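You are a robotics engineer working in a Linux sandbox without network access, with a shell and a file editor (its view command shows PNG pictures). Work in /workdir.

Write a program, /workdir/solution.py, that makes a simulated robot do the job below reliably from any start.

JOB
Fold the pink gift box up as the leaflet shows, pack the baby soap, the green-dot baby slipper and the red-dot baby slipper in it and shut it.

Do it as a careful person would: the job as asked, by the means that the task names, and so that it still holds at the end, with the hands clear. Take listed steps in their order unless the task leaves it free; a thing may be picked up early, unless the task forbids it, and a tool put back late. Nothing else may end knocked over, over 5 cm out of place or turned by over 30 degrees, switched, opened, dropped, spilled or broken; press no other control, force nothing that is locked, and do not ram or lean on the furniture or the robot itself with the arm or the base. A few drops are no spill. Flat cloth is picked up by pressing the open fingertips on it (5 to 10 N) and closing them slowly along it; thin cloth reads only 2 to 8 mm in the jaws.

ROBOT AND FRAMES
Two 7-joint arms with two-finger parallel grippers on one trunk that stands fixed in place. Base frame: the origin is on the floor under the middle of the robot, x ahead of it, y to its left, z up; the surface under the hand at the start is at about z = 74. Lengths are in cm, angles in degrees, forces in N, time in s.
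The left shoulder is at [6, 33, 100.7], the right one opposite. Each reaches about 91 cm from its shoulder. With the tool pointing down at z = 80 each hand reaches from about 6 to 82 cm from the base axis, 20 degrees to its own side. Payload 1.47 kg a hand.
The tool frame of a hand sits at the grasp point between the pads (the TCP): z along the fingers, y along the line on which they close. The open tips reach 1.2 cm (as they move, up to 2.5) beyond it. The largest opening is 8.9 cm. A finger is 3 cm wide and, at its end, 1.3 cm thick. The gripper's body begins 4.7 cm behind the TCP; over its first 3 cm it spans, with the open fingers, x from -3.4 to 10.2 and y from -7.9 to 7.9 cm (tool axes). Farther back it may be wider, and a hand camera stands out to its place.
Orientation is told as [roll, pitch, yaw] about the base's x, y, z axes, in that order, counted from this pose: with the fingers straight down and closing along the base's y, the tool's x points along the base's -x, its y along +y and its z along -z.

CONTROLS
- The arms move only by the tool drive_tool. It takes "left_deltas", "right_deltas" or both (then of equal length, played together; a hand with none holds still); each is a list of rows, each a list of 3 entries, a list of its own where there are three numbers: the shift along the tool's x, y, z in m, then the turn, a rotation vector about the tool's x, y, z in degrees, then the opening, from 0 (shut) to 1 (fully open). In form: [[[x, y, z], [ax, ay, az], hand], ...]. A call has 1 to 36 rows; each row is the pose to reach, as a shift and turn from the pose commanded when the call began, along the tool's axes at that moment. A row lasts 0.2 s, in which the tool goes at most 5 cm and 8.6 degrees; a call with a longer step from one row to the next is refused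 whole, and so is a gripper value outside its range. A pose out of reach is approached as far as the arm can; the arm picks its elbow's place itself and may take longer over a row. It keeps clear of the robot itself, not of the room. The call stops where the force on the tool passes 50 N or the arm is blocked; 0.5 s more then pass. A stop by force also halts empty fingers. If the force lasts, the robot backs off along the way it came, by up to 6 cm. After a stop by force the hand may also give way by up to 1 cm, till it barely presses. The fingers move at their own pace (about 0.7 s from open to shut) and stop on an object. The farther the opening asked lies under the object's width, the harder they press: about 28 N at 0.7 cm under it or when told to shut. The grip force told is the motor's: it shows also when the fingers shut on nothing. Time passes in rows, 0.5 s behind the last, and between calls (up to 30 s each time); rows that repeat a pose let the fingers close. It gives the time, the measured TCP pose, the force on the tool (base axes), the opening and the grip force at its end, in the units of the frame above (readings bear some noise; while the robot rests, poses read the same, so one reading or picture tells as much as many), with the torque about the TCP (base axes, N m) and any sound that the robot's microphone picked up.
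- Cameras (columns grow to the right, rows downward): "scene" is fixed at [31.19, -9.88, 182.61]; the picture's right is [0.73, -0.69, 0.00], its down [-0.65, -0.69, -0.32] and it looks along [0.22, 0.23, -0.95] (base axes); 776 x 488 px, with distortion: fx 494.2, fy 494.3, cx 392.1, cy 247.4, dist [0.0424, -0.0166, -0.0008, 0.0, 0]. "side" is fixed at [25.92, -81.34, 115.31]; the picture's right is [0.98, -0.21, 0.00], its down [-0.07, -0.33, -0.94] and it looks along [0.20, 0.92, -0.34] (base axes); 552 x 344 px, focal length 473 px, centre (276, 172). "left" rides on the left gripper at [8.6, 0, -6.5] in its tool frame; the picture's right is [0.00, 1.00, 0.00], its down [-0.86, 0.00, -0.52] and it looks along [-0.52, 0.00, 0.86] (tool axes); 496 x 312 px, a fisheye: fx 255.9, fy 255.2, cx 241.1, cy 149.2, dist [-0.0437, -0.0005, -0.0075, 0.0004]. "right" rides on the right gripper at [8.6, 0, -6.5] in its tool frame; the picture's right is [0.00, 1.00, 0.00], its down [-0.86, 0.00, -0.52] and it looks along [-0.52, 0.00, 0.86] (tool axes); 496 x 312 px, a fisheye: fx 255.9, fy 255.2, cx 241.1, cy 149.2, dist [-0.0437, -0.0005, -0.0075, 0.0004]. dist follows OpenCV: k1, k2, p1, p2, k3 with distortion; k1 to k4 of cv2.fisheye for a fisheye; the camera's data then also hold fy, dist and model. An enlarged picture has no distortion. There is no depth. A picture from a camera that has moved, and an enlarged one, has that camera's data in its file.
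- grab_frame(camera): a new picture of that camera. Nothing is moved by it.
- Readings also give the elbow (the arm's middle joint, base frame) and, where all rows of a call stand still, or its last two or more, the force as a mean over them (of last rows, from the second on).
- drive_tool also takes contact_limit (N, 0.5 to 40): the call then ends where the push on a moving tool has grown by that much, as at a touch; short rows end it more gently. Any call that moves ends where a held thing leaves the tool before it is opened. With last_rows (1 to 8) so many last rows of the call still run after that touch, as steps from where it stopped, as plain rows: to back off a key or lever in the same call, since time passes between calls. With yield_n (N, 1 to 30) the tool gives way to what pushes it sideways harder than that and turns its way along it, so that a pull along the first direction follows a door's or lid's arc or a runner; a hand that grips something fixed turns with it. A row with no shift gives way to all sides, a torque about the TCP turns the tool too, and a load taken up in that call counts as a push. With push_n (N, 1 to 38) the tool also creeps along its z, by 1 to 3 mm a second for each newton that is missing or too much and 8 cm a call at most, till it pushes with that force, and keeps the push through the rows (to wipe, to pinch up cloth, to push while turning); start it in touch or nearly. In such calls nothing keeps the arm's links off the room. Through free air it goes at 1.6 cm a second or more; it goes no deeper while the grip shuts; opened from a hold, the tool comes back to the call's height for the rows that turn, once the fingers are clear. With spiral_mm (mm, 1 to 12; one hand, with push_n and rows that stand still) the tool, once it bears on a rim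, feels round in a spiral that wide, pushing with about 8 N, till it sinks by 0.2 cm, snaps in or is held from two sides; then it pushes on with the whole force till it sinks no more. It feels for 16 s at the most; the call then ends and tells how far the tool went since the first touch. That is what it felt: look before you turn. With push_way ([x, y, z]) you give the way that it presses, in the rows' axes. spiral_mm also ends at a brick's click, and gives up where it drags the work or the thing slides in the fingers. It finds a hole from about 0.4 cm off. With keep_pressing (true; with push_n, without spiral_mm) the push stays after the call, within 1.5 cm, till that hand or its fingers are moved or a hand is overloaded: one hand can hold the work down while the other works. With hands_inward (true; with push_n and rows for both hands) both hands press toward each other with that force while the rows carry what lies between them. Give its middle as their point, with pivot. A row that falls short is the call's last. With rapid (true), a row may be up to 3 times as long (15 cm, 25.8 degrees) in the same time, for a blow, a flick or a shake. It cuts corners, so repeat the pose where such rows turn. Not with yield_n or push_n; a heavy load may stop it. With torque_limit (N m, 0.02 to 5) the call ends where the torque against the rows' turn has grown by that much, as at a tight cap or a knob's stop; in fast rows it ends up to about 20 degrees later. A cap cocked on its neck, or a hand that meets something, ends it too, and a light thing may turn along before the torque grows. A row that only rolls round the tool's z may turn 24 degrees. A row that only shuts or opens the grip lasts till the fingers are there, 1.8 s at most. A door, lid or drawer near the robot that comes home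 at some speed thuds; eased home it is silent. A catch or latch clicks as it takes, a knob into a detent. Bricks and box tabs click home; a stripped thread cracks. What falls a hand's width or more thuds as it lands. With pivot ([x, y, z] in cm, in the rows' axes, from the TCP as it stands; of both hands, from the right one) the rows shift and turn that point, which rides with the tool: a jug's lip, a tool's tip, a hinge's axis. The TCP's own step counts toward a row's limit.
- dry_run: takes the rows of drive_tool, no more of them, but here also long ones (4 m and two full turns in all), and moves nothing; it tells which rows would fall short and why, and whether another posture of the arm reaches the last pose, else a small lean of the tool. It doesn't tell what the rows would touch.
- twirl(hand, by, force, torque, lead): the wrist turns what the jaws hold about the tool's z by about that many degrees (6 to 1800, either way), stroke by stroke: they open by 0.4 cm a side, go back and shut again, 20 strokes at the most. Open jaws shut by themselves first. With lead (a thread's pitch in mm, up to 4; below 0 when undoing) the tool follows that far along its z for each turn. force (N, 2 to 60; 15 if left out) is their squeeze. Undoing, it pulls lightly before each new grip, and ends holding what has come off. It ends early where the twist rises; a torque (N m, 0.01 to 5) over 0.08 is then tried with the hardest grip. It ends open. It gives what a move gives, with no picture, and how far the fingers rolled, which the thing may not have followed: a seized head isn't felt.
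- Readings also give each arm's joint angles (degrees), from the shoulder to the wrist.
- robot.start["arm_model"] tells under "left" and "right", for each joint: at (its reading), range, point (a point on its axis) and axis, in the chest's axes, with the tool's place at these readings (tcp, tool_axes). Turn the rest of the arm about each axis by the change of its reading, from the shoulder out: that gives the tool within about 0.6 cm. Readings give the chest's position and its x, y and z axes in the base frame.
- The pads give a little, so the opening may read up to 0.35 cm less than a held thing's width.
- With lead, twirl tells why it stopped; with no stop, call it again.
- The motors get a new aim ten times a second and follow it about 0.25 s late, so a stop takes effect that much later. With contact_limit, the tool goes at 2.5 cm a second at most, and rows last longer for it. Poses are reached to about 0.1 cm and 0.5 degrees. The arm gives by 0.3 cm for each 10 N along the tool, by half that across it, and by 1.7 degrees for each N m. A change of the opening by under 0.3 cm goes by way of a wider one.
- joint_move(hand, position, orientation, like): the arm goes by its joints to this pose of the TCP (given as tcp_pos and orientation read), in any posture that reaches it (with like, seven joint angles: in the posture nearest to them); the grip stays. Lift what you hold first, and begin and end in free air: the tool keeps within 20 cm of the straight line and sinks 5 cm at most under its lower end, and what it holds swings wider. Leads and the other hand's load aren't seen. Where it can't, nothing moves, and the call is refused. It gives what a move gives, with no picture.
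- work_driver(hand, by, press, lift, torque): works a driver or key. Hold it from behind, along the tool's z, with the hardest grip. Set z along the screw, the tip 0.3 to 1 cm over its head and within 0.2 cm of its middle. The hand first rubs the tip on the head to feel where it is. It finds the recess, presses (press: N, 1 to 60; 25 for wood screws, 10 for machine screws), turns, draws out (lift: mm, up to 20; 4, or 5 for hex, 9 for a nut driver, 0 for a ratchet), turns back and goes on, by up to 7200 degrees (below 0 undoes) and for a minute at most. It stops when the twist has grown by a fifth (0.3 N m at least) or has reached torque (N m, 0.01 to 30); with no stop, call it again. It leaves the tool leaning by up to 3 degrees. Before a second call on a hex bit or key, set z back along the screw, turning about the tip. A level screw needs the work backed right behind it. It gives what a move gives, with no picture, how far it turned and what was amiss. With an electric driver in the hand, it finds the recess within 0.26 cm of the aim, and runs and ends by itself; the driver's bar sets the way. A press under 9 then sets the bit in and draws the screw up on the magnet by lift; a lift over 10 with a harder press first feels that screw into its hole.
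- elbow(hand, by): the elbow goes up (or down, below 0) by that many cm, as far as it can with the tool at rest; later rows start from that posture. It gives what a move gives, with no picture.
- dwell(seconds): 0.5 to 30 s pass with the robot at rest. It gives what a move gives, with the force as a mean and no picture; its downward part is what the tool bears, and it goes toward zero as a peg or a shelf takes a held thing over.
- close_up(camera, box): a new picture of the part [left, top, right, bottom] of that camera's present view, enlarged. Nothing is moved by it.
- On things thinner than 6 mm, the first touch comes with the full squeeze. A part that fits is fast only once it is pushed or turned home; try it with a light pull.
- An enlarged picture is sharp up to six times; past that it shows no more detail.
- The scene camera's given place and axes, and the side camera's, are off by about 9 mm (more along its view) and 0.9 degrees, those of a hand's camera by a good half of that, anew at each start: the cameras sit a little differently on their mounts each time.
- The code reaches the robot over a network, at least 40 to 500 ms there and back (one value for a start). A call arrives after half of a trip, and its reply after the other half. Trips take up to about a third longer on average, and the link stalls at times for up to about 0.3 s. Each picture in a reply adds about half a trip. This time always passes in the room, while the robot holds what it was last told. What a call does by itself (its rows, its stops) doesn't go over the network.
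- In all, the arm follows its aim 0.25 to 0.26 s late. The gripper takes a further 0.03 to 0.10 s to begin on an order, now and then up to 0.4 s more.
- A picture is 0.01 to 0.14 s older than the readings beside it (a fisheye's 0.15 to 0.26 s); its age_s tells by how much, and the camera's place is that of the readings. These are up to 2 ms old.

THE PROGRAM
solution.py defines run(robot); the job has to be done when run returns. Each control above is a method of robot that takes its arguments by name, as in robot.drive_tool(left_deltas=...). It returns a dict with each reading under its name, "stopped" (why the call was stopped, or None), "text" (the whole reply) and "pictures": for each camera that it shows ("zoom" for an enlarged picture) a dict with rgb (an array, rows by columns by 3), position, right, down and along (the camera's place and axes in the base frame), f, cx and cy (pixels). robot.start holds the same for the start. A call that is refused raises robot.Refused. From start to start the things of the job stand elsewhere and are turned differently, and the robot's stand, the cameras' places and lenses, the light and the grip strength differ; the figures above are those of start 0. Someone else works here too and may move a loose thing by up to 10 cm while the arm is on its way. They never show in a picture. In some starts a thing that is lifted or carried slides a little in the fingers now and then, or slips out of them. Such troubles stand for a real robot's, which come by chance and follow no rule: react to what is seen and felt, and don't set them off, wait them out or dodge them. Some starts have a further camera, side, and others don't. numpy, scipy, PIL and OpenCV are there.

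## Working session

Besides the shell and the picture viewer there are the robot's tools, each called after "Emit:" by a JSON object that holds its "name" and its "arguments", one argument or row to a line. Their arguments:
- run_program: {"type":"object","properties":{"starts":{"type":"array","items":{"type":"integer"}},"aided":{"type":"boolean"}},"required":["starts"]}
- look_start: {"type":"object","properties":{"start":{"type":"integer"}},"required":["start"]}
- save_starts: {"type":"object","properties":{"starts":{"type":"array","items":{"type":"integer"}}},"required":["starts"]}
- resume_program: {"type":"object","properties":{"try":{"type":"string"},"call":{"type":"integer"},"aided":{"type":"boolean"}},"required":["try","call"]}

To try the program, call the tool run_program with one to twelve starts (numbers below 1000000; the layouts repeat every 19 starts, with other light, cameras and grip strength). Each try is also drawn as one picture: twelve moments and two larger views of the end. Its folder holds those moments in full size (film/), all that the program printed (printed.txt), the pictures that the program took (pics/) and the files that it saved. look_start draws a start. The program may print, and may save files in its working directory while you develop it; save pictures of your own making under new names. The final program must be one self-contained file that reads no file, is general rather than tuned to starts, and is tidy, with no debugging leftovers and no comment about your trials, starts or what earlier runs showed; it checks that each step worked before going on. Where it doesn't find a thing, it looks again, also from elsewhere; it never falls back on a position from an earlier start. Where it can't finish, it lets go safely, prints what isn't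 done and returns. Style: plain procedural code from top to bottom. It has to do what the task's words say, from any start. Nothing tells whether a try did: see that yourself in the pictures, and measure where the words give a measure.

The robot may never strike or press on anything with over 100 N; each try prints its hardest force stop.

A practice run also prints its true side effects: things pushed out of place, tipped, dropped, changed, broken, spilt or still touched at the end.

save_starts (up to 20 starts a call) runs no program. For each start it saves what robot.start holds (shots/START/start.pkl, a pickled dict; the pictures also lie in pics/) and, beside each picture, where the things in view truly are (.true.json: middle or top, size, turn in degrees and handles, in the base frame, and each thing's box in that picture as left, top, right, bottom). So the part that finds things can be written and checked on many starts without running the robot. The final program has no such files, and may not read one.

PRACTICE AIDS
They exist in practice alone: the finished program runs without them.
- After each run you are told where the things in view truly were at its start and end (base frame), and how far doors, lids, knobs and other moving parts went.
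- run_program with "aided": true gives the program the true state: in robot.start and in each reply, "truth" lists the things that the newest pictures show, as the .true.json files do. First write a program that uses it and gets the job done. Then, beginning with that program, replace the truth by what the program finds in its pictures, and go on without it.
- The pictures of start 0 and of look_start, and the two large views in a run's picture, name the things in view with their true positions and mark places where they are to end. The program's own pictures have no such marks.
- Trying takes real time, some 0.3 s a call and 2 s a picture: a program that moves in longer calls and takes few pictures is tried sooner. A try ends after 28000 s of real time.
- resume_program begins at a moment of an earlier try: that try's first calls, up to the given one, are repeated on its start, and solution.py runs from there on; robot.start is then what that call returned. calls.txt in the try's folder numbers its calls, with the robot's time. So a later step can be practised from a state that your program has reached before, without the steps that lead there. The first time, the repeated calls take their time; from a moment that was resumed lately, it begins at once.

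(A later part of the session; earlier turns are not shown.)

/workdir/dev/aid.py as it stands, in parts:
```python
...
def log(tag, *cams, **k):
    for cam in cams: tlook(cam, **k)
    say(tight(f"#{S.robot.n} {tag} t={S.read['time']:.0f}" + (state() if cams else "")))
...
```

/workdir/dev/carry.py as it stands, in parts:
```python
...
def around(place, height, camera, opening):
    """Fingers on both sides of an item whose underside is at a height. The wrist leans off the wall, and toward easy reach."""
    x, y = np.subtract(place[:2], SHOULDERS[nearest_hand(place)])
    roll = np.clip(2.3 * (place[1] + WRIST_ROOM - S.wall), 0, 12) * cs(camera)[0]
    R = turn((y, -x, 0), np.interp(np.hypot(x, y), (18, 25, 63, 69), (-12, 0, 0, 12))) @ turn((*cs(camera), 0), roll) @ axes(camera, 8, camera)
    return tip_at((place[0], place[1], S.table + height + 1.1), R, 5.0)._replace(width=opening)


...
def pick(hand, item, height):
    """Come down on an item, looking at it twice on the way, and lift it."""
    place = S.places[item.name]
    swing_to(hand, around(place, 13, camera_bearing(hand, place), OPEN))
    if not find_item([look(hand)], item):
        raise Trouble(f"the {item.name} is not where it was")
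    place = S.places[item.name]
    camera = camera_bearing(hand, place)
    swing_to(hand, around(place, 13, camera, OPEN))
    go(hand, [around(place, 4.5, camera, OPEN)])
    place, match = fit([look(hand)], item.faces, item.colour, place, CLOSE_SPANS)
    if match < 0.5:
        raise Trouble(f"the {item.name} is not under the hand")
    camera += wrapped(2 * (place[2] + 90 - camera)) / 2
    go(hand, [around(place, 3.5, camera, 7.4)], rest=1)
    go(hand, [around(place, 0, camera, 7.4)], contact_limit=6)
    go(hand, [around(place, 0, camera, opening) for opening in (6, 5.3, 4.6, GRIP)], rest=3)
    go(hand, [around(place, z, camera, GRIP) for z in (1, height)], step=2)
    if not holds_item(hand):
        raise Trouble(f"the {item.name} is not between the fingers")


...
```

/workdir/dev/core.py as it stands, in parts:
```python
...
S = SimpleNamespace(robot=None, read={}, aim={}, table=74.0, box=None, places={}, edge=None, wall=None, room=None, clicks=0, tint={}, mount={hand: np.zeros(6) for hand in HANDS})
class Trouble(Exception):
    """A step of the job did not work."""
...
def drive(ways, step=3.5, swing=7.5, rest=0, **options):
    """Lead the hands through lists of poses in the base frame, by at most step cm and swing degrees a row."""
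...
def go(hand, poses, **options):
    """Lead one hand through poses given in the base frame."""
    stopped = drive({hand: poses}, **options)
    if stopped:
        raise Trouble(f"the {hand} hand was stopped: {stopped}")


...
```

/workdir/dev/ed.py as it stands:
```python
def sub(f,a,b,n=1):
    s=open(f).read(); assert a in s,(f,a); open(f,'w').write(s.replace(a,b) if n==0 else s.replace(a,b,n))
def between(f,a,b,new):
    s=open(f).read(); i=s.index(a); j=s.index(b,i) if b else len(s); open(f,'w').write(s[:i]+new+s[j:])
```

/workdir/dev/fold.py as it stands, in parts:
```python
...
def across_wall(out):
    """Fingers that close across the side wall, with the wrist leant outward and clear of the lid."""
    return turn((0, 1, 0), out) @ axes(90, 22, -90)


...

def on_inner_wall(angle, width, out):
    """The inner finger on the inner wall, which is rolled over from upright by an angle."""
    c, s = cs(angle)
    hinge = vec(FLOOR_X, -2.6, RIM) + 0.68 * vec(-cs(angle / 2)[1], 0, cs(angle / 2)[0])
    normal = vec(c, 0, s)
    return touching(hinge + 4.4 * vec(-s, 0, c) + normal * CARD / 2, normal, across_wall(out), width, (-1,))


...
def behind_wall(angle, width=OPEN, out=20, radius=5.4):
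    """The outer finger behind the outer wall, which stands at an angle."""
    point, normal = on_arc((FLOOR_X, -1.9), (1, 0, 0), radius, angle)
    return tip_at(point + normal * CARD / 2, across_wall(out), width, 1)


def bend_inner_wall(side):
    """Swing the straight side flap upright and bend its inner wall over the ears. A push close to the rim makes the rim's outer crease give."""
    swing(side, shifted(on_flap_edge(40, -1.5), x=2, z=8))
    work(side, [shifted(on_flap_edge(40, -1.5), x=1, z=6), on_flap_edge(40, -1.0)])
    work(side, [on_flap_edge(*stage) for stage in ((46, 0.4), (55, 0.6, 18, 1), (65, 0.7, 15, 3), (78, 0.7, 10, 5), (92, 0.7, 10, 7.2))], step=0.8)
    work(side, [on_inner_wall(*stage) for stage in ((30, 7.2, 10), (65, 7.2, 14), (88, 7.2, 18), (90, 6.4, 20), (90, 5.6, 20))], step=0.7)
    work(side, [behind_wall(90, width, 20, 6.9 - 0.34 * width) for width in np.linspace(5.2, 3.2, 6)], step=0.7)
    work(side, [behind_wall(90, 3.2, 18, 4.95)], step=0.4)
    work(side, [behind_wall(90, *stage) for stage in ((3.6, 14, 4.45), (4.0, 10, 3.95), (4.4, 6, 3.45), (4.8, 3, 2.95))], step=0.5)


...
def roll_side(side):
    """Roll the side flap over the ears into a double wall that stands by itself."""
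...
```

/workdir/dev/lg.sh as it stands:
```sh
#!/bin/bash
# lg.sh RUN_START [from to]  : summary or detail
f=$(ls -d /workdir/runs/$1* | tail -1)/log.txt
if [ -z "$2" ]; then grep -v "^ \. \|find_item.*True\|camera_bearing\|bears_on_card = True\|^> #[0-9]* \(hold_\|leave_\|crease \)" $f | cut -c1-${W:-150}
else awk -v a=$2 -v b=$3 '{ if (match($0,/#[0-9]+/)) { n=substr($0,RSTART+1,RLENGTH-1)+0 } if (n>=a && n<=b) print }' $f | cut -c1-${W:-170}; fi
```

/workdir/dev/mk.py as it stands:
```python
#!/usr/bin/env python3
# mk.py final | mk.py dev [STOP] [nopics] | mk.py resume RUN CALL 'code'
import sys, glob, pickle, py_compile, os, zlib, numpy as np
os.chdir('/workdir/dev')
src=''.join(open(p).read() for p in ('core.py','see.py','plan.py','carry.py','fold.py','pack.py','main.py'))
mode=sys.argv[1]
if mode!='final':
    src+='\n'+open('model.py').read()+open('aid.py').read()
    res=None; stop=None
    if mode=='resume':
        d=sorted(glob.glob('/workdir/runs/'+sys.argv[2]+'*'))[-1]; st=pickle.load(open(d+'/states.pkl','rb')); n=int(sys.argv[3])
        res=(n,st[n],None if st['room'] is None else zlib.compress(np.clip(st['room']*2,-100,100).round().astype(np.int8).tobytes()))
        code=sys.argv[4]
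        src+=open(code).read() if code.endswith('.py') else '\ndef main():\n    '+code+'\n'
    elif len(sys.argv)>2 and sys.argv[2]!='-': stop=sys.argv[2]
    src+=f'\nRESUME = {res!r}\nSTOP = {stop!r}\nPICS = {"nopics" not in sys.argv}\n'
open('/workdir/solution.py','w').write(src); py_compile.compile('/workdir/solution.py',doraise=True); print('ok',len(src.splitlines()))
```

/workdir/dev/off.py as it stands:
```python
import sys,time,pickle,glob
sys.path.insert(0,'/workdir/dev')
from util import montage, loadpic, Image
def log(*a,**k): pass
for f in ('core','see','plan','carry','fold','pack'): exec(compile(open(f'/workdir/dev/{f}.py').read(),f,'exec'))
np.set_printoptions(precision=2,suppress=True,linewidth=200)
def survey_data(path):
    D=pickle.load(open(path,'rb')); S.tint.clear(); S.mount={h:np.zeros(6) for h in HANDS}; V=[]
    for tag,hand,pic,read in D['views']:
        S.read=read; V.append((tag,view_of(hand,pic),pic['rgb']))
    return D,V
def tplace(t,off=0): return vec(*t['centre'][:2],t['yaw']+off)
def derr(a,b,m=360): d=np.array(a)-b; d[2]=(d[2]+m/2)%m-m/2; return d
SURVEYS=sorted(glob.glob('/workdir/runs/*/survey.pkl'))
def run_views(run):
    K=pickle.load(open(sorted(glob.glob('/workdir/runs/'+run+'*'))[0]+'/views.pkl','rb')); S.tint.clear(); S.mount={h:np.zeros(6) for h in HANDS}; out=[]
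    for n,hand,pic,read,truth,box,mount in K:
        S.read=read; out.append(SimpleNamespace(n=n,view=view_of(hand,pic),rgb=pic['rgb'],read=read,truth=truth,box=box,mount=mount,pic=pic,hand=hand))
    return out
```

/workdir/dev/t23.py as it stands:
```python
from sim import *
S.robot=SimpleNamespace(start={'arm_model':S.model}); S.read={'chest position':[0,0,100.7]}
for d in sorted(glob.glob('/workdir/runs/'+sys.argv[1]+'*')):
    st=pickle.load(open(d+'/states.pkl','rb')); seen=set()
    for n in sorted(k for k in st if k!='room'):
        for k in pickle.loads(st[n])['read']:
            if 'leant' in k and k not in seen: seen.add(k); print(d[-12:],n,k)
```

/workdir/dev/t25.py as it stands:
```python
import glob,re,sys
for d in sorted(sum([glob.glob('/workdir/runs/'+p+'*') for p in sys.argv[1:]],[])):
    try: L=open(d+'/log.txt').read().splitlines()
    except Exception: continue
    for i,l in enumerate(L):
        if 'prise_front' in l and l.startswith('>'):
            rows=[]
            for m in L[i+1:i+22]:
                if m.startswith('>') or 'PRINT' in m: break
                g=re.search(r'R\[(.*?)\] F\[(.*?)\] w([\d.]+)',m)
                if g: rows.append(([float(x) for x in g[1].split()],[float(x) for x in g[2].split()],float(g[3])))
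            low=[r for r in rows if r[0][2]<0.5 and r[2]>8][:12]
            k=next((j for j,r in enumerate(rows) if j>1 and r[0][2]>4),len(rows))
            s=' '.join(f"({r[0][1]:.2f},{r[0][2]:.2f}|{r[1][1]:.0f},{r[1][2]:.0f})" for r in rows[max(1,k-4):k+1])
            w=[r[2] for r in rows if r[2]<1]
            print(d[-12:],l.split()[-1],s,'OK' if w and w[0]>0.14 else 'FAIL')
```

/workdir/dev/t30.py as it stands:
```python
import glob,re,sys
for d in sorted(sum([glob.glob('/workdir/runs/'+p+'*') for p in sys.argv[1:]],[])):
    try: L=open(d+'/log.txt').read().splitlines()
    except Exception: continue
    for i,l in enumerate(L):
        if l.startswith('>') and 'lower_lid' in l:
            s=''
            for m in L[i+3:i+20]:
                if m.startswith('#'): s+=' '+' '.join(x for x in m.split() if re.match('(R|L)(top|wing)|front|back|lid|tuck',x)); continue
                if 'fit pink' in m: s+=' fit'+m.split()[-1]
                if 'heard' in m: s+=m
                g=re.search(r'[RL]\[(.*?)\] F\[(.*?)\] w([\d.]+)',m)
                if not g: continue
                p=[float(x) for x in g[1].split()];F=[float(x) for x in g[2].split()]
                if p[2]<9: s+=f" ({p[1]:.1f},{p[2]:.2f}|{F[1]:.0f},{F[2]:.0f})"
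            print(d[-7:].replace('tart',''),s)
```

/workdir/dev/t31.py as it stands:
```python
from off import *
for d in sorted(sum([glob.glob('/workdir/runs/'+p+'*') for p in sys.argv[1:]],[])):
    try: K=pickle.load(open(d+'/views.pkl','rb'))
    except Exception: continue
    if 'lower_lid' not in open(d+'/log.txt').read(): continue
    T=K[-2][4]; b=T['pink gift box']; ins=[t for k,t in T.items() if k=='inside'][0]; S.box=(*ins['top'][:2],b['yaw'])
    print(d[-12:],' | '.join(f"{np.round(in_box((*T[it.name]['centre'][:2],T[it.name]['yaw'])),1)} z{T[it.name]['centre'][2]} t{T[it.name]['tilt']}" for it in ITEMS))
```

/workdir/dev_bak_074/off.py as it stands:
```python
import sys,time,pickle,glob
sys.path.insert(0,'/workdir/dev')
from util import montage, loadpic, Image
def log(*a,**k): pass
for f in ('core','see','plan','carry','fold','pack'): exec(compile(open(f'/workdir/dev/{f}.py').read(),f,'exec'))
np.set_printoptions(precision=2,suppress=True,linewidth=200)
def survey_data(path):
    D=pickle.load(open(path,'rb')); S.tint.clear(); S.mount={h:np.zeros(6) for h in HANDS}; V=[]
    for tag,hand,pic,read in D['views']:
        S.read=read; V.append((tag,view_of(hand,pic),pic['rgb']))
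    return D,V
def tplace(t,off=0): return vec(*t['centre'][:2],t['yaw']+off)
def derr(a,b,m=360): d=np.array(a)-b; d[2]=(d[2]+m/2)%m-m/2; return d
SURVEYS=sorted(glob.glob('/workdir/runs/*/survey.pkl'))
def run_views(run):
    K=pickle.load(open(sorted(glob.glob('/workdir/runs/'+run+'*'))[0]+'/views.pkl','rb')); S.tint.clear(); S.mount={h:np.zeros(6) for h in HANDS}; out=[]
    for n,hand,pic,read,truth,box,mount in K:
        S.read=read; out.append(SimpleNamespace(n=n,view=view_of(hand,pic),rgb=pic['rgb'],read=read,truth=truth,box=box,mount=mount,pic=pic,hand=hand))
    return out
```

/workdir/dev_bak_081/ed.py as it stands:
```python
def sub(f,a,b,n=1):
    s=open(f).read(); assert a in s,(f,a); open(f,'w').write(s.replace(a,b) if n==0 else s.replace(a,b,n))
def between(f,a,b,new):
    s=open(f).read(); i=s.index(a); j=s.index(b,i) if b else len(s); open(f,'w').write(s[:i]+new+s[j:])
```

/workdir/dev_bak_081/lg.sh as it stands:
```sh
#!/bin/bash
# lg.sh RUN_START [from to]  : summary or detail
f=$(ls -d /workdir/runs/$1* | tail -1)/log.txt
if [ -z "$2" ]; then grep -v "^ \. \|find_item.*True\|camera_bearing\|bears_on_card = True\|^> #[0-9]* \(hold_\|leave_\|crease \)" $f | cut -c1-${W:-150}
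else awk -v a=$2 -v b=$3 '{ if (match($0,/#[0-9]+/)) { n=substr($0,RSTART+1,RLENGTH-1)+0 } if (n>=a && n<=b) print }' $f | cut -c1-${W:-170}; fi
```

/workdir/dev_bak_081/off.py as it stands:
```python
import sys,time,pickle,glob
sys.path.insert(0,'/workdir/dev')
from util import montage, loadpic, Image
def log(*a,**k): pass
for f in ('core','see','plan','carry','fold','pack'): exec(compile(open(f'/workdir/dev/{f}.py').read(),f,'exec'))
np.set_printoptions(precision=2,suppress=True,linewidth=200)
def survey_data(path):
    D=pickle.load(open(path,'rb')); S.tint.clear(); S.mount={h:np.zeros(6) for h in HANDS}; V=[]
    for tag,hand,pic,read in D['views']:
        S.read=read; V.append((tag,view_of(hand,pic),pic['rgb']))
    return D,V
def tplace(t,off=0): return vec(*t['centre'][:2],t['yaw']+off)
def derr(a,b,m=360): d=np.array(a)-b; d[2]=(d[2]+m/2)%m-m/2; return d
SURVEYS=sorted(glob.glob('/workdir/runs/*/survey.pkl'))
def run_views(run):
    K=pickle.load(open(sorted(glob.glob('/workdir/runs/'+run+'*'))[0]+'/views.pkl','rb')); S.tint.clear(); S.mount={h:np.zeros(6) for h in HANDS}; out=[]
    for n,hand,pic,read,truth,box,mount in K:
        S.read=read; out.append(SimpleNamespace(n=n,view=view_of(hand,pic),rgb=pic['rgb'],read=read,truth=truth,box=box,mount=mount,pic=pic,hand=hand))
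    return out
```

View /workdir/v.png

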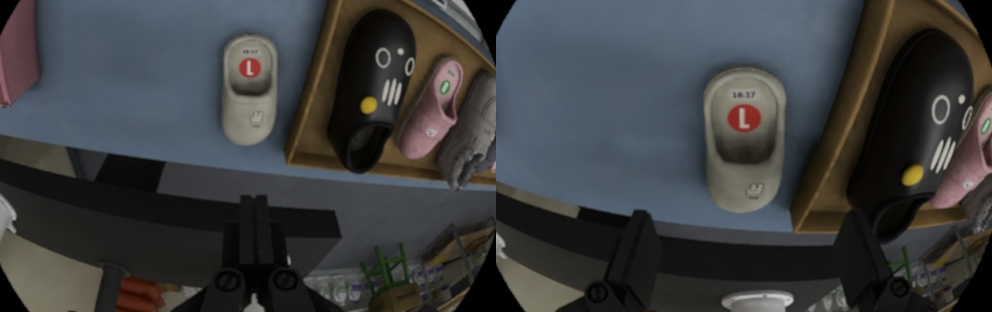

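```bash
cd /workdir/dev; python3 - <<'E'
from ed import *
sub('carry.py','''    go(hand, [around(place, 3.5, camera, 7.4)], rest=1)
    go(hand, [around(place, 0, camera, 7.4)], contact_limit=6)
''','''    for opening in (7.4, 6.4):
        go(hand, [around(place, 3.5, camera, opening)], rest=1)
        if not drive({hand: [around(place, 0, camera, opening)]}, contact_limit=6):
            break
    else:
        raise Trouble(f"the fingers found no room beside the {item.name}")
''')
E
python3 t25.py 082 | cut -c1-170; python3 t23.py 082 | cut -c1-170 | tail -20; python3 t30.py 082 | cut -c1-200; python3 t31.py 082 | cut -c1-200
```

```text
082_start137 6 (-8.58,0.22|0,0) (-8.54,-0.03|0,-0) (-7.56,-0.01|-3,-0) (-7.41,-0.09|-7,3) (-4.06,9.99|-11,6) OK
082_start141 6 (-8.57,0.21|0,1) (-8.59,0.19|1,2) (-7.57,0.17|-3,2) (-7.49,0.17|-8,4) (-4.12,10.36|-11,4) OK
082_start144 6 (-8.54,0.13|0,-0) (-7.41,0.07|0,-0) (-7.24,-0.03|-5,2) (-7.23,-0.08|-7,3) (-3.89,9.86|-8,4) OK
082_start153 6 (-8.44,0.22|-0,0) (-8.44,0.21|0,3) (-7.64,0.17|-6,6) (-7.51,0.13|-8,6) (-4.03,10.64|-6,2) OK
082_start155 6 (-8.53,0.26|-0,0) (-8.46,-0.03|0,-0) (-7.56,0.04|-3,-0) (-7.43,0.00|-7,2) (-4.04,10.09|-8,3) OK
082_start157 6 (-8.56,0.31|0,-0) (-8.53,-0.01|0,0) (-7.57,0.02|-3,0) (-7.45,-0.03|-7,3) (-4.04,10.04|-10,4) OK
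082_start159 6 (-8.50,0.26|0,0) (-8.51,0.22|1,2) (-7.59,0.20|-3,1) (-7.47,0.15|-8,4) (-4.11,10.54|-9,4) OK
082_start162 6 (-8.60,0.28|0,-0) (-8.60,0.02|0,-0) (-7.56,0.04|-2,-0) (-7.41,0.03|-8,2) (-4.15,9.96|-11,5) OK
082_start164 6 (-8.43,0.21|-0,4) (-7.59,0.18|-3,3) (-7.48,0.14|-9,7) (-3.90,10.42|-9,5) OK
082_start165 6 (-8.54,0.23|0,2) (-7.61,0.17|-5,3) (-7.51,0.15|-8,4) (-4.05,10.77|-6,3) OK
082_start168 6 (-8.52,0.22|0,1) (-8.53,0.20|1,2) (-7.80,0.16|-6,6) (-7.77,0.16|-9,8) (-4.30,10.52|-9,2) OK
082_start170 6 (-8.45,0.11|0,0) (-7.50,-0.01|-3,-0) (-7.34,-0.04|-6,2) (-7.34,-0.05|-6,2) (-3.97,9.86|-7,3) OK
137  (-2.9,8.35|-3,4) (-5.7,5.60|-0,3) (-5.5,5.24|0,6) (-5.4,5.13|1,9) (-5.4,5.09|2,10) back=91 front=89 Lwing=89 Ltop=84 lid=91 Rwing=89 Rtop=89 tuck=89 fit0.96
141  (-3.0,8.23|-1,4) (-5.6,5.57|-0,3) (-5.5,5.27|0,6) (-5.4,5.18|1,7) (-5.2,5.11|2,10) back=91 front=89 Lwing=89 Ltop=88 lid=91 Rwing=89 Rtop=89 tuck=89 fit0.95
144  (-2.9,8.38|-2,5) (-5.8,5.40|1,2) (-5.7,5.22|0,5) (-5.5,5.18|1,8) (-5.3,5.09|2,9) (-5.1,5.03|2,11) back=91 front=89 Lwing=89 Ltop=90 lid=91 Rwing=89 Rtop=94 tuck=89 fit0.97
155  (-2.8,8.43|-3,5) (-5.7,5.47|-1,4) (-5.5,5.26|1,7) (-5.4,5.21|1,9) (-5.2,5.16|2,10) back=91 front=89 Lwing=89 Ltop=88 lid=91 Rwing=88 Rtop=95 tuck=89 fit0.98
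157  (-2.9,8.34|-1,4) (-5.7,5.47|-0,3) (-5.5,5.25|1,6) (-5.4,5.18|1,8) (-5.2,5.12|2,10) back=91 front=89 Lwing=89 Ltop=89 lid=91 Rwing=88 Rtop=95 tuck=89 fit0.98
162  (-2.8,8.40|-2,5) (-5.7,5.50|0,3) (-5.5,5.26|0,6) (-5.4,5.17|1,8) (-5.2,5.10|2,10) back=91 front=89 Lwing=89 Ltop=87 lid=91 Rwing=89 Rtop=84 tuck=89 fit0.98
164  (-2.9,8.44|-1,3) (-5.7,5.46|0,3) (-5.7,5.28|0,6) (-5.4,5.18|2,10) back=91 front=89 Lwing=89 Ltop=89 lid=91 Rwing=89 Rtop=80 tuck=89 fit0.98
165  (-2.9,8.30|1,3) (-5.7,5.64|-0,3) (-5.6,5.25|0,6) (-5.4,5.19|1,9) (-5.3,5.13|2,11) back=91 front=89 Lwing=89 Ltop=93 lid=91 Rwing=89 Rtop=85 tuck=89 fit0.95
168  (-2.9,8.45|-2,4) (-5.7,5.41|-0,3) (-5.6,5.25|0,6) (-5.5,5.19|1,8) (-5.3,5.13|2,10) back=91 front=89 Lwing=89 Ltop=85 lid=91 Rwing=88 Rtop=95 tuck=89 fit0.96
170  (-2.9,8.24|-2,4) (-5.7,5.45|-1,3) (-5.7,5.24|-0,6) (-5.4,5.13|1,10) back=91 front=89 Lwing=89 Ltop=90 lid=91 Rwing=88 Rtop=95 tuck=89 fit0.95
082_start137 [ -0.1  -0.5 -90. ] z75.5 t0 | [  -5.6   -0.  -180. ] z75.9 t0 | [  5.8  -0.  179. ] z75.9 t0
082_start141 [  0.2  -0.  -90. ] z75.5 t0 | [  -5.5   -0.1 -180. ] z75.9 t0 | [   5.5    0.  -178. ] z75.9 t0
082_start144 [ 0.2 -0.5 91. ] z75.5 t0 | [-5.3 -0.2 -1. ] z75.9 t0 | [   5.4    0.  -180. ] z75.9 t0
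082_start155 [ -0.3   0.2 -90. ] z75.5 t0 | [  -5.4   -0.1 -179. ] z75.9 t0 | [ 5.2 -0.1  1. ] z75.9 t0
082_start157 [ -0.1  -0.1 -90. ] z75.5 t0 | [-5.6 -0.3  0. ] z75.9 t0 | [ 5.3 -0.2  0. ] z75.9 t0
082_start162 [-0.1 -0.1 89. ] z75.5 t0 | [  -5.7   -0.  -180. ] z75.9 t0 | [  5.2  -0.1 178. ] z75.9 t0
082_start164 [ 0.3 -0.6 90. ] z75.5 t0 | [  -5.6   -0.1 -180. ] z75.9 t0 | [   5.4    0.  -178. ] z75.9 t0
082_start165 [ 0.1 -0.4 90. ] z75.5 t0 | [-5.4 -0.  -1. ] z75.9 t0 | [ 5.3 -0.1  0. ] z75.9 t0
082_start168 [ -0.3  -0.4 -89. ] z75.5 t0 | [  -5.7   -0.1 -180. ] z75.9 t0 | [   5.5    0.  -180. ] z75.9 t0
082_start170 [ -0.4  -0.4 -91. ] z75.5 t0 | [ -6.   -0.1 178. ] z75.9 t0 | [  5.6  -0.1 179. ] z75.9 t0
```

```bash
cd /workdir/dev; cat t15.py | head -40; cat t17.py | head -60; grep -h PRINT ../runs/082*/log.txt ../runs/079*/log.txt | cut -c1-110 | sort | uniq -c | sort -rn
```

```text
from sim import *
S.robot=SimpleNamespace(start={'arm_model':S.model}); S.read={'chest position':[0,0,100.7]}
for j in ([22,-23,-9,151,-14,49,-107],[19.4,-39.3,1.9,160.8,5.8,62.9,31.1],[28,-25,-12,152,-16,55,-72]):
    print(leftmost('left',j), arm_chain('left',j)[3][3])
for d in sorted(glob.glob('/workdir/runs/'+sys.argv[1]+'*')):
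    st=pickle.load(open(d+'/states.pkl','rb')); L=open(d+'/log.txt').read().splitlines()
    heads={}
    for l in L:
        m=re.match(r'> #(\d+) (\w+)',l)
        if m: heads[int(m[1])]=m[2]
    out={}
    for n in sorted(k for k in st if k!='room'):
        s=pickle.loads(st[n]); j=s['read']['left_joint angles']; y,nm=leftmost('left',j)
        h=max([k for k in heads if k<n] or [0]); key=(heads.get(h,'start'),nm[:4])
        if n>1: out[key]=max(out.get(key,(0,0)),(y,n))
    w=s['wall'] or 0; print(d[-12:],'wall',w,' '.join(f"{k[0]}/{k[1]}#{v[1]}:{w-v[0]:.1f}" for k,v in sorted(out.items(),key=lambda kv:-kv[1][0])[:6]))
# whole job in the kinematic stand-in, from real first surveys
from fake import *
import off,os
G=vars(off)
def load(run):
    f=f'/tmp/map_{run}.pkl'
    if not os.path.exists(f):
        V=run_views(run); views=[v.view for v in V[:6]]; T=V[5].truth
        S.box,q=fit(views,BLANK,'pink',tplace(T['pink gift box']),calibrate=True)
        for it in ITEMS: S.places[it.name]=fit(views,it.faces,it.colour,tplace(T[it.name],0 if it.dot else 90))[0]
        map_table(views); pickle.dump((S.box,S.places,S.edge,S.wall,S.room,{h:V[5].read[h+'_joint angles'] for h in HANDS}),open(f,'wb'))
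    return pickle.load(open(f,'rb'))
runs=[a for a in sys.argv[1:] if a[0]=='0']; opt=dict(a.split('=') for a in sys.argv[1:] if '=' in a)
maps={r:load(r) for r in runs}
_ps=off.plan_stroke
def plan_stroke(way):
    r=_ps(way); w=r[0]; S.next=tuple(w[0]+0.8*(w[-1]-w[0])); print('     stroke',len(w),'/',len(way),w[0].round(),w[-1].round(),[a[:2].tolist() for a in r[1]]); return r
def survey(first=False):
    if getattr(S,'next',None): S.box=S.next; S.next=None
    for _ in zip(range(3),overviews(12)): pass
for run in runs:
    install(G); S.box,S.places,S.edge,S.wall,S.room,J=maps[run]; S.next=None
    if 'shake' in opt:
        rng=np.random.default_rng(int(opt['shake']))
        for it in ITEMS:
            for k in range(200):
                p=S.places[it.name]; q=(p[0]+rng.uniform(-8,8),p[1]+rng.uniform(-8,8),rng.uniform(-180,180)); c=footprint(it.faces,q)
                if c.any() and S.room[c].min()>0 and GRID[c][:,0].min()>S.edge and not (c&grown(footprint(BLANK,S.box)|item_cells([o for o in ITEMS if o is not it]),1)).any(): S.places[it.name]=q; break
    G.update(survey=survey,plan_stroke=plan_stroke)
    _d=S.robot.reply
    def reply(_d=_d):
        r=_d()
        for h in HANDS: r[h+'_width']=max(r[h+'_width'],0.9)
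        return r
    S.robot.reply=reply
    try:
        off.fold_box(); st=S.box; pl={k[:3]:np.round(v).astype(int).tolist() for k,v in S.places.items()}
        for it in ITEMS: off.pack(it)
        off.shut_box()
    except Trouble as e: print('TROUBLE',e)
    lid={}
    for r in S.robot.rec:
        if 'pack' in r[0] or 'look_into' in r[0] or 'put_in' in r[0]:
            for h in r[2]:
                p,R=arm_chain(h,r[3][h])[:2]
                for c,rad,nm in spheres(h,r[3][h])+[(p+R@vec(0,sg*4.5,0),1.6,'tip') for sg in (1,-1)]:
                    q=turn(UP,-r[5][2])@(c-vec(*r[5][:2],74))
                    d=min(np.linalg.norm([max(abs(q[0])-a,0),q[1]-6.15,max(q[2]-b,0)]) for a,b in ((14.9,17.5),(9.25,23.7)))-rad
                    lid[r[0]]=min(lid.get(r[0],(99,'')),(d,h[0]+nm))
    o=report(S.robot.rec[30:]); M=float(opt.get('m',2.5))
    print(run,'wall',S.wall,'edge',S.edge,np.round(st,1),pl,'t',round(S.robot.t))
    for k,v in o.items():
        bad=[]
        if S.wall-v['left'][0]<M: bad.append(f"wall {S.wall-v['left'][0]:.1f} {v['left'][1]}")
        if v['arms'][0]<3: bad.append(f"arms {v['arms'][0]:.1f} {v['arms'][1]}")
        if v['lim'][0]<8: bad.append(f"lim {v['lim'][0]:.0f} {v['lim'][1]}")
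        if v['j4'][0]<30: bad.append(f"j4 {v['j4'][0]:.0f} {v['j4'][1]}")
        if S.robot.fast.get(k,0)>22: bad.append(f'fast {S.robot.fast[k]:.0f}')
        if k in lid and lid[k][0]<2.0: bad.append(f'lid {lid[k][0]:.1f} {lid[k][1]}')
        if bad: print('    ',k[:50],'|',', '.join(bad))
     19 PRINT The box is folded, packed and shut.
      4 PRINT Trying again, as the right hand was stopped: stopped in row 1 (right hand): the force on the tool change
      3 PRINT Trying again, as the front wall could not be lifted.
      3 PRINT Trying again, as the baby soap is not under the hand.
      3 PRINT Stopped, as the tabs of an inner wall did not click into their slots. Not done: fold the box; pack the b
      1 PRINT Trying again, as the right hand was stopped: stopped in row 7 (right hand): the held thing left the tool
      1 PRINT Trying again, as the right hand was stopped: stopped in row 2 (right hand): the held thing left the tool
      1 PRINT Trying again, as the red-dot baby slipper is not under the hand.
      1 PRINT Trying again, as the left hand was stopped: stopped in row 5 (left hand): the held thing left the tool; 
      1 PRINT Trying again, as the left hand was stopped: stopped in row 3 (left hand): the held thing left the tool; 
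      1 PRINT Trying again, as the left hand was stopped: stopped in row 2 (left hand): the held thing left the tool; 
      1 PRINT Trying again, as the green-dot baby slipper is not under the hand.
      1 PRINT Stopped, as it found no way there; nothing moved. Not done: fold the box; pack the baby soap; pack the g
      1 PRINT Stopped, as an inner wall did not roll over. Not done: fold the box; pack the baby soap; pack the green-
```

```bash
cd /workdir/dev; python3 t17.py 082_start137 082_start159 082_start144 082_start170 082_start153 2>&1 | grep -v stroke | cut -c1-170 | head -60
```

```text
082_start137 wall 49.0 edge 35.0 [ 47.   -0.5 -90. ] {'bab': [50, 34, 90], 'gre': [61, 37, -41], 'red': [72, -34, 120]} t 796
     bend_inner_wall<roll_side | fast 28
     lock_side<roll_side | fast 23
     swing_to<step_aside<lock_side* | wall 2.2 elbow
     glide<look_into_box | lid -0.5 rcam
     lower_lid | lim 0 l7
082_start159 wall 54.5 edge 25.0 [ 47.   5. -90.] {'bab': [62, 34, 60], 'gre': [44, 39, 90], 'red': [26, -25, 17]} t 780
     crease<fold_ears | fast 23
     raise_side | fast 29
     bend_inner_wall<roll_side | fast 41
     lock_side<roll_side | wall -5.0 elbow
     step_aside<lock_side<roll_side | wall -6.2 elbow
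     swing_to<step_aside<lock_side* | wall -5.3 elbow
     glide<look_into_box | lid -0.5 rcam
     lower_lid | lim 5 l7
082_start144 wall 58.5 edge 30.0 [ 47.   9. -90.] {'bab': [56, 41, 60], 'gre': [35, 43, 18], 'red': [41, -25, -82]} t 764
     prise_front<grip_front_wall | lim 3 r7
     crease<fold_ears | fast 26
     raise_side | fast 37
     bend_inner_wall<roll_side | fast 64
     step_aside<lock_side<roll_side | wall 1.3 elbow
     swing_to<step_aside<lock_side* | wall 2.3 elbow
     glide<look_into_box | lid -0.5 rcam
082_start170 wall 59.0 edge 30.0 [ 47.    9.5 -90. ] {'bab': [62, 39, 60], 'gre': [48, 44, 90], 'red': [41, -23, -110]} t 788
     prise_front<grip_front_wall | lim 1 r7
     crease<fold_ears | fast 26
     raise_side | fast 38
     bend_inner_wall<roll_side | fast 63
     glide<look_into_box | lid -0.5 rcam
082_start153 wall 49.5 edge 20.0 [ 47.   0. -90.] {'bab': [54, 32, 60], 'gre': [26, 22, 123], 'red': [38, -32, 82]} t 819
     bend_inner_wall<roll_side | fast 32
     lock_side<roll_side | fast 25
     glide<look_into_box | lid -0.5 rcam
     lower_lid | lim 1 l7
```

```bash
cd /workdir/dev; python3 t15.py 082 | tail -12 | cut -c1-220; for r in 137 144 170 155; do n=$(grep "roll_side -1" ../runs/082_start$r/log.txt | head -1 | sed 's/> #\([0-9]*\).*/\1/'); echo $r; ./lg.sh 082_start$r $((n+1)) $((n+6)) | grep -o "L\[.*" | sed 's/F\[[^]]*\]//' ; done; sed -n 1,60p fake.py
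```

```text
082_start137 wall 49.0 survey/elbo#3:-0.1 pick/neck#411:0.4 lower_lid/elbo#511:2.1 look_into_box/elbo#361:2.6 leave_lid/elbo#271:3.0 pick/elbo#350:3.1
082_start141 wall 49.0 survey/elbo#5:1.9 pick/neck#289:1.9 lower_lid/elbo#395:2.0 leave_lid/elbo#232:3.0 hold_front/elbo#134:3.1 crease/elbo#145:3.1
082_start144 wall 59.0 crease/w7to#473:4.8 leave_lid/neck#467:5.5 roll_side/elbo#246:5.7 survey/neck#3:6.5 look_into_box/neck#377:7.0 pick/neck#292:7.6
082_start153 wall 49.5 survey/elbo#3:1.1 leave_lid/elbo#283:3.5 crease/elbo#143:3.6 leave_front/elbo#183:3.7 roll_side/elbo#360:3.8 raise_side/elbo#194:3.9
082_start155 wall 59.0 crease/w7to#429:4.8 leave_lid/neck#423:5.7 look_into_box/neck#367:6.9 pick/neck#318:7.8 pick/elbo#291:8.6 survey/neck#38:8.6
082_start157 wall 54.0 survey/elbo#3:3.0 pick/neck#33:3.7 survey/neck#51:4.4 crease/w7to#385:5.0 leave_lid/neck#243:5.5 crease/neck#158:7.6
082_start159 wall 54.5 pick/neck#69:4.0 survey/neck#73:4.1 survey/elbo#3:4.4 crease/neck#159:7.7 pick/elbo#56:8.6 crease/elbo#158:8.7
082_start162 wall 59.0 roll_side/elbo#246:4.6 crease/w7to#369:4.8 pick/neck#287:5.0 survey/neck#52:5.1 leave_lid/neck#363:5.6 crease/neck#140:8.6
082_start164 wall 49.0 pick/elbo#47:2.1 survey/elbo#3:2.4 lower_lid/elbo#381:2.9 leave_lid/elbo#352:3.0 crease/elbo#359:3.1 pick/neck#280:3.2
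082_start165 wall 49.0 lower_lid/elbo#386:0.3 survey/elbo#3:1.2 leave_lid/elbo#356:3.0 crease/elbo#136:3.0 hold_front/elbo#127:3.2 leave_front/elbo#177:3.4
082_start168 wall 49.0 pick/neck#258:-1.0 survey/elbo#3:0.7 lower_lid/elbo#387:2.9 leave_lid/elbo#224:3.0 hold_front/elbo#129:3.1 crease/elbo#141:3.1
082_start170 wall 59.0 survey/neck#3:4.1 crease/w7to#384:4.7 pick/neck#308:4.7 leave_lid/neck#378:5.9 roll_side/elbo#261:6.6 lower_lid/neck#410:8.1
137
L[-24.33 -2.16 14.9 ]  w0.0 j[-6 -26 17 158 46 28 -24]
L[-22.05 -2.11 6.63]  w0.0 j[ 7 -6 15 156 76 9 -49]
L[-14.89 -2.14 9.23]  w7.15 j[-12 -8 42 156 22 6 12]
L[-9.28 -1.39 3.73]  w4.79 j[-18 14 45 142 -69 15 91]
L[-8.35 -1.76 2.68]  w5.22 j[-12 17 45 139 -71 23 94]
L[-10.3 -1.61 1.8 ]  w0.92 j[-14 16 42 141 -74 21 95]
144
L[-24.31 -2.21 14.89]  w0.0 j[-31 -26 21 156 51 39 -44]
L[-22. -2.12 6.63]  w0.0 j[-23 -10 23 158 70 21 -60]
L[-14.93 -2.24 9.28]  w7.15 j[-20 -15 40 159 54 13 -29]
L[-9.3 -1.4 3.73]  w4.84 j[37 3 -24 156 -43 -2 57]
L[-8.43 -1.65 2.66]  w5.24 j[44 6 -29 152 -60 4 76]
L[-10.54 -1.7 1.87]  w0.93 j[44 7 -32 152 -67 1 79]
170
L[-24.32 -2.25 14.9 ]  w0.02 j[-31 -26 21 156 50 39 -44]
L[-21.85 -2.24 6.58]  w0.02 j[-23 -10 24 158 70 21 -59]
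L[-14.92 -2.15 9.21]  w7.15 j[-21 -15 40 159 53 13 -28]
L[-9.22 -1.41 3.8 ]  w4.81 j[34 3 -22 156 -47 -2 60]
L[-8.38 -1.65 2.56]  w5.24 j[40 6 -25 151 -61 4 76]
L[-10.52 -1.65 1.82]  w0.95 j[39 7 -28 152 -68 1 80]
155
L[-24.34 -2.15 14.91]  w0.01 j[-32 -25 22 155 50 40 -44]
L[-22.2 -2.02 6.55]  w0.01 j[-24 -9 24 157 69 22 -60]
L[-14.94 -2.25 9.23]  w7.17 j[-21 -15 40 159 55 14 -29]
L[-9.28 -1.31 3.8 ]  w4.8 j[23 3 -12 155 -50 -1 63]
L[-8.33 -1.71 2.64]  w5.21 j[29 6 -14 151 -63 5 78]
L[-10.47 -1.61 1.85]  w0.92 j[28 6 -17 151 -71 2 82]
# kinematic stand-in robot: follows the program's calls, logs clearances
from sim import *
import inspect, collections
LIM=np.array(S.model['left']['range'])
def segdist(a,b):
    return min((np.linalg.norm(c1-c2)-r1-r2,n1+'/'+n2) for c1,r1,n1 in a for c2,r2,n2 in b)
class Fake:
    class Refused(Exception): pass
    def __init__(s):
        s.start={'arm_model':S.model}; s.j={'left':vec(24,-24,-6,128,-3,76,-161),'right':vec(36,-7,-7,113,-1,74,-150)}; s.w={h:OPEN for h in HANDS}; s.t=0; s.fast={}; s.rec=[]; s.n=0
        S.read={'chest position':[0,0,100.7]}; S.robot=s
        s.cmd={h:Pose(*arm_chain(h,s.j[h])[:2],OPEN) for h in HANDS}
    def reply(s):
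        r={'time':s.t,'stopped':None,'left_elbow':(0,30,130),'chest position':[0,0,100.7]}
        for h in HANDS:
            p,R=arm_chain(h,s.j[h])[:2]
            r.update({h+'_tcp_pos':p,h+'_orientation':Rotation.from_matrix(R@DOWN.T).as_euler('xyz',degrees=True),h+'_width':s.w[h],h+'_contact_force':(0,0,2),h+'_joint angles':s.j[h].copy()})
        return r
    def tag(s):
        names=[]; f=sys._getframe()
        while f: names.append(f.f_code.co_name); f=f.f_back
        names=[n for n in names if n not in ('tag','record','drive_tool','joint_move','drive','go','move','work','<module>','note','<listcomp>','<dictcomp>','<genexpr>','job','main','run','fold_box','shut_box')]
        return '<'.join(names[:3])
    def record(s,tag,hands): s.rec.append((tag,s.n,hands,{h:s.j[h].copy() for h in HANDS},dict(S.places),S.box))
    def drive_tool(s,left_deltas=None,right_deltas=None,**k):
        s.n+=1; rows={h:d for h,d in (('left',left_deltas),('right',right_deltas)) if d}; tag=s.tag(); base=dict(s.cmd)
        for i in range(len(next(iter(rows.values())))):
            for h,d in rows.items():
                sh,rv,w=d[i]; p,R,_=base[h]; new=Pose(p+R@np.array(sh)*100,R@Rotation.from_rotvec(rv,degrees=True).as_matrix(),w*OPEN)
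                assert np.linalg.norm(new.p-s.cmd[h].p)<5.01 and angle_between(new.R,s.cmd[h].R)<8.61
                s.cmd[h]=new; old=s.j[h]; s.j[h]=track(h,s.j[h],new)
                if 1e-6<abs(s.w[h]-w*OPEN)<0.36: print('  SMALL',tag,h,round(s.w[h],2),round(w*OPEN,2))
                s.w[h]=w*OPEN
                if s.j[h][3]<25 or np.abs(s.j[h]-old).max()>200: print('  STRETCH',tag,h,new.p.round(),s.j[h].round()); s.j[h]=old
                s.fast[tag]=max(s.fast.get(tag,0),np.abs(s.j[h]-old).max())
            s.t+=0.2; s.record(tag,tuple(rows))
        s.t+=1
        return s.reply()
    def joint_move(s,hand,position,orientation,like):
        s.n+=1; tag=s.tag()+'*'; new=Pose(vec(*position),Rotation.from_euler('xyz',orientation,degrees=True).as_matrix()@DOWN,s.w[hand]); a=s.j[hand]; b=track(hand,like,new)
        if np.linalg.norm(arm_chain(hand,b)[0]-new.p)>0.5: print('  UNREACH',tag,new.p)
        for u in np.linspace(0,1,12)[1:]: s.j[hand]=a+(b-a)*u; s.record(tag,(hand,))
        s.cmd[hand]=new; s.t+=3
        return s.reply()
    def elbow(s,**k): return s.reply()
    def dwell(s,seconds): s.t+=seconds; return s.reply()
def install(G):
    S.robot=Fake(); note(S.robot.reply()); S.aim=dict(S.robot.cmd); S.clicks=0
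    def bear_down(hand,newtons,first,until=None): S.clicks+=2
    def look(hand): return None
    G.update(holds_card=lambda h:True,holds_item=lambda h:S.aim[h].width==GRIP,bears_on_card=lambda h,s:True,bear_down=bear_down,look=look,
             box_force=lambda h:vec(10 if h=='right' else -10,-20,0),fit=lambda v,f,c,place,*a,**k:(tuple(place),1.0),find_item=lambda v,i:True,lies_in_box=lambda v,i:True)
def report(rec,keys=('left','arms','lim','j6'),by=lambda r:r[0]):
    out=collections.OrderedDict()
    for r in rec:
        tag,n,hands,j,places,box=r; sp={h:spheres(h,j[h]) for h in HANDS}
        o=out.setdefault(by(r),dict(left=(0,''),arms=(99,''),lim=(99,''),j4=(999,''),low=(99,'')))
        if 'left' in hands: o['left']=max(o['left'],max((c[1]+rad,nm) for c,rad,nm in sp['left']))
        o['arms']=min(o['arms'],segdist(sp['left'],sp['right']))
        for h in hands:
```

```bash
cd /workdir/dev; python3 - <<'E'
from ed import *
sub('fold.py','''((30, 7.2, 10), (65, 7.2, 14), (88, 7.2, 18), (90, 6.4, 20), (90, 5.6, 20))]''','''((30, 7.2), (65, 7.2), (88, 7.2), (95, 6.4), (96, 5.6))]''')
sub('fold.py','''def on_inner_wall(angle, width, out):''','''def on_inner_wall(angle, width):''')
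sub('fold.py','''normal, across_wall(out), width, (-1,))''','''normal, across_wall(10), width, (-1,))''')
sub('fold.py','''behind_wall(90, width, 20, 6.9 - 0.34 * width)''','''behind_wall(90, width, 12, 6.98 - 0.31 * width)''')
sub('fold.py','''behind_wall(90, 3.2, 18, 4.95)''','''behind_wall(90, 3.2, 12, 5.25)''')
sub('fold.py','''((3.6, 14, 4.45), (4.0, 10, 3.95), (4.4, 6, 3.45), (4.8, 3, 2.95))''','''((3.6, 10, 4.7), (4.0, 8, 4.1), (4.4, 6, 3.45), (4.8, 3, 2.95))''')
E
cat > x2.py <<'E'
_work=work
def work(side,poses,**k):
    _work(side,poses,**k)
    if S.robot.n>223 and S.clicks<2: log('w','side',P=(11,0,5),half=8)
def main():
    S.clicks=0
    roll_side(1)
E
python3 mk.py resume 082_start159 220 x2.py;  python3 t17.py 082_start159 082_start144 082_start170  2>&1 | grep -v stroke | cut -c1-170 | grep "wall\|SMALL"
```

```text
ok 1464
082_start159 wall 54.5 edge 25.0 [ 47.   5. -90.] {'bab': [62, 34, 60], 'gre': [44, 39, 90], 'red': [26, -25, 17]} t 780
     bend_inner_wall<roll_side | fast 32
082_start144 wall 58.5 edge 30.0 [ 47.   9. -90.] {'bab': [56, 41, 60], 'gre': [35, 43, 18], 'red': [41, -25, -82]} t 764
     prise_front<grip_front_wall | lim 3 r7
     bend_inner_wall<roll_side | fast 38
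082_start170 wall 59.0 edge 30.0 [ 47.    9.5 -90. ] {'bab': [62, 39, 60], 'gre': [48, 44, 90], 'red': [41, -23, -110]} t 788
     prise_front<grip_front_wall | lim 1 r7
     bend_inner_wall<roll_side | fast 47
```

Emit:
{"name": "resume_program", "arguments": {
  "try": "082_start159",
  "call": 220,
  "aided": true
}}

```text
start 159: the program ran to its end; ended at 528 s after 29 calls; force stops 0; side effects: gift lid is still touched; gift left dust is still touched; picture: runs/087_start159/film.png
truly, at the start (base frame, cm): pink gift box middle [40.3, -2.9, 74.1], turned -80.0 degrees; baby soap middle [54.3, 24.0, 75.2], turned -176.0 degrees; pink gift box inside top [40.7, -2.9, 74.3], turned -80.0 degrees; green-dot baby slipper middle [43.7, 37.6, 75.6], turned 172.0 degrees; red-dot baby slipper middle [26.2, -25.0, 75.6], turned 19.0 degrees; pink gift box right outer wall middle [42.7, -16.6, 74.1], turned to 0.0 degrees (shut 90.0, open 0.0); pink gift box right wall top middle [43.3, -20.0, 74.1], turned to 0.0 degrees (shut 90.0, open 0.0); pink gift box right back ear middle [51.5, -14.4, 74.1], turned to 0.0 degrees (shut 90.0, open 0.0); pink gift box left back ear middle [46.9, 11.7, 74.1], turned to 0.0 degrees (shut 90.0, open 0.0); pink gift box left inner wall middle [36.7, 17.4, 74.1], turned to 0.0 degrees (shut 90.0, open 0.0); pink gift box right inner wall middle [43.9, -23.2, 74.1], turned to 0.0 degrees (shut 90.0, open 0.0); pink gift box left lid wing middle [56.3, 12.0, 74.1], turned to 0.0 degrees (shut 90.0, open 0.0); pink gift box right front ear middle [33.7, -17.6, 74.1], turned to -0.0 degrees (shut 90.0, open 0.0); pink gift box left wall top middle [37.3, 14.1, 74.1], turned to 0.0 degrees (shut 90.0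, open 0.0); pink gift box back wall middle [49.4, -1.3, 74.1], turned to -0.0 degrees (shut 90.0, open 0.0); pink gift box left outer wall middle [37.8, 10.7, 74.1], turned to 0.0 degrees (shut 90.0, open 0.0)
truly, at the end (base frame, cm): pink gift box middle [46.5, 5.0, 74.2], turned -90.0 degrees; baby soap middle [61.2, 34.7, 75.2], turned 150.0 degrees; pink gift box inside top [46.9, 5.0, 74.4], turned -90.0 degrees; green-dot baby slipper middle [43.8, 39.0, 75.6], turned -91.0 degrees; red-dot baby slipper middle [26.2, -25.0, 75.6], turned 19.0 degrees; pink gift box left lid wing middle [53.0, 16.9, 86.3], turned to -0.1 degrees (shut 90.0, open 0.0); pink gift box lid middle [53.0, 5.0, 86.2], turned to 3.9 degrees (shut 90.0, open 0.0); pink gift box tuck flap middle [52.9, 5.0, 94.9], turned to -0.0 degrees (shut 90.0, open 0.0); pink gift box left back ear middle [50.1, 15.8, 77.2], turned to 83.5 degrees (shut 90.0, open 0.0); pink gift box left inner wall middle [46.6, 22.4, 81.4], turned to 1.3 degrees (shut 90.0, open 0.0); pink gift box left wall top middle [46.5, 20.3, 78.8], turned to 4.2 degrees (shut 90.0, open 0.0); pink gift box right lid wing middle [52.9, -7.0, 86.4], turned to 0.6 degrees (shut 90.0, open 0.0); pink gift box left outer wall middle [46.5, 17.9, 76.4], turned to 46.0 degrees (shut 90.0, open 0.0); pink gift box back wall middle [52.8, 5.0, 77.2], turned to 86.8 degrees (shut 90.0, open 0.0); pink gift box left front ear middle [42.9, 15.8, 77.3], turned to 82.8 degrees (shut 90.0, open 0.0); pink gift box right wall top middle [46.5, -5.5, 80.3], turned to 87.1 degrees (shut 90.0, open 0.0)
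truly, parts that move: pink gift box right outer wall turns from 90 (shut) to 0 (open) degrees: 0 at the start, 0 to 90.4 on the way, 89.5 at the end; pink gift box right wall top turns from 90 (shut) to 0 (open) degrees: 0 at the start, 0 to 97.6 on the way, 87.1 at the end; pink gift box right back ear turns from 90 (shut) to 0 (open) degrees: 0 at the start, 0 to 90 on the way, 89.5 at the end; pink gift box left back ear turns from 90 (shut) to 0 (open) degrees: 0 at the start, 0 to 84.4 on the way, 83.5 at the end; pink gift box left inner wall turns from 90 (shut) to 0 (open) degrees: 0 at the start, 0 to 1.4 on the way, 1.3 at the end; pink gift box right inner wall turns from 90 (shut) to 0 (open) degrees: 0 at the start, 0 to 105.5 on the way, 92.2 at the end; pink gift box left lid wing turns from 90 (shut) to 0 (open) degrees: 0 at the start, -0.3 to 0.1 on the way, -0.1 at the end; pink gift box right front ear turns from 90 (shut) to 0 (open) degrees: -0 at the start, -0 to 90.3 on the way, 89.5 at the end
```

```bash
cd /workdir/dev; cat ../runs/087*/log.txt | sed 's/Lbear.*lid=. //' | cut -c1-200
```

```text
> #220 roll_side 1
 . #221 joint t=485 R[24.35 -2.18 14.93] F[1.3 -0.8 0.4] w0.01 j[22 -23 -4 159 24 18 0]
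 . #222 drive t=486 R[21.95 -2.22 6.58] F[0. 0.4 0.4] w0.01 j[55 -4 -25 155 73 2 -39]
 . #223 drive t=490 R[14.95 -2.2 9.21] F[1.3 -1.1 -0.6] w7.13 j[16 -3 13 152 -17 7 48]
 . #224 drive t=493 R[8.93 -1.31 6.42] F[1.4 -0.6 3.3] w5.71 j[22 8 10 142 -43 7 76]
#226 w t=493 box[-0.2 -0.3 0.1] 0/0 back=88 front=83 Rbear=90 Rfear=90 Rinner=28 Router=90 Rtop=63
 . #227 drive t=495 R[9.44 -1.94 6.46] F[-0.3 0.2 1.8] w3.04 j[20 6 12 146 -40 4 72]
#228 w t=495 box[-0.2 -0.3 0.1] 0/0 back=88 front=83 Rbear=89 Rfear=89 Rinner=23 Router=89 Rtop=74
 . #229 drive t=497 R[9.32 -2. 5.79] F[0.8 -0.5 5.2] w3.37 j[22 8 10 145 -44 4 76]
#230 w t=497 box[-0.2 -0.3 0.1] 0/0 back=88 front=84 Rbear=89 Rfear=89 Rinner=22 Router=88 Rtop=87
 . #231 drive t=500 R[8.54 -1.92 3.26] F[-1.6 1.1 1. ] w4.83 j[30 14 6 138 -54 15 87]
#232 w t=500 box[-0.2 -0.3 0.1] 0/0 back=87 front=85 Rbear=89 Rfear=89 Rinner=37 Router=89 Rtop=95
 . #233 drive t=501 R[8.32 -1.72 2.7 ] F[-1.2 -0.2 1.9] w5.27 j[31 15 6 136 -54 18 87]
#234 w t=501 box[-0.2 -0.3 0.1] 0/0 back=87 front=86 Rbear=89 Rfear=90 Rinner=36 Router=89 Rtop=98
 . #235 drive t=510 R[10.46 -1.67 1.83] F[0.2 -1.4 6.6] w0.96 j[30 14 5 138 -56 16 87]
#236 w t=510 box[-0.1 -0.3 0.1] 0/0 back=87 front=86 Rbear=90 Rfear=90 Rinner=106 Router=90 Rtop=75
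 . #237 drive t=512 R[10.46 -1.61 1.54] F[4.3 -5. 17.4] w0.96 j[31 15 4 138 -59 16 90]
  !! #237 heard click, click
 . #238 drive t=514 R[10.42 -1.61 1.44] F[-0. 0.1 -0.1] w1.86 j[31 15 4 138 -59 16 90]
 . #239 drive t=516 R[10.23 -1.77 8.5 ] F[0.1 0. -0.2] w0.01 j[27 4 10 140 -38 23 71]
 . #240 drive t=517 R[10.27 -1.74 7.13] F[0.1 -0.2 0.4] w0.01 j[28 6 10 140 -41 22 74]
 . #241 drive t=519 R[10.06 -1.7 6.93] F[2.3 -3.7 12.9] w0.01 j[28 6 10 140 -42 21 75]
 . #242 drive t=520 R[10.03 -1.71 6.87] F[1.6 -2.3 18.1] w0.01 j[28 6 9 140 -43 21 76]
 . #243 drive t=521 R[10.04 -1.71 6.88] F[0.5 -0.4 19.2] w0.01 j[28 6 9 140 -44 20 76]
 . #244 drive t=522 R[15.33 -1.76 10.91] F[0.3 -0.1 0.1] w0.01 j[24 -5 8 146 -29 23 58]
 . #245 drive t=524 R[22.99 -0.94 10.94] F[-0.1 0. 0.2] w0.01 j[22 -1 -2 134 0 46 20]
 . #246 drive t=525 R[24.16 -2.04 16.72] F[-0.3 -0.1 -0.1] w0.01 j[22 -8 -2 132 0 56 20]
 . #247 joint t=527 R[21.98 -2. 17.01] F[0.2 0.1 0.1] w0.01 j[17 -10 -2 135 18 52 64]
 . #248 drive t=527 R[21.97 -2.03 17.01] F[-0.1 -0.2 0.2] w0.01 j[17 -10 -2 135 18 52 64]
#249 roll_side t=527 box[-0. -0.5 0.2] 0/0 back=87 front=86 Rbear=90 Rfear=90 Rinner=92 Router=90 Rtop=87
```

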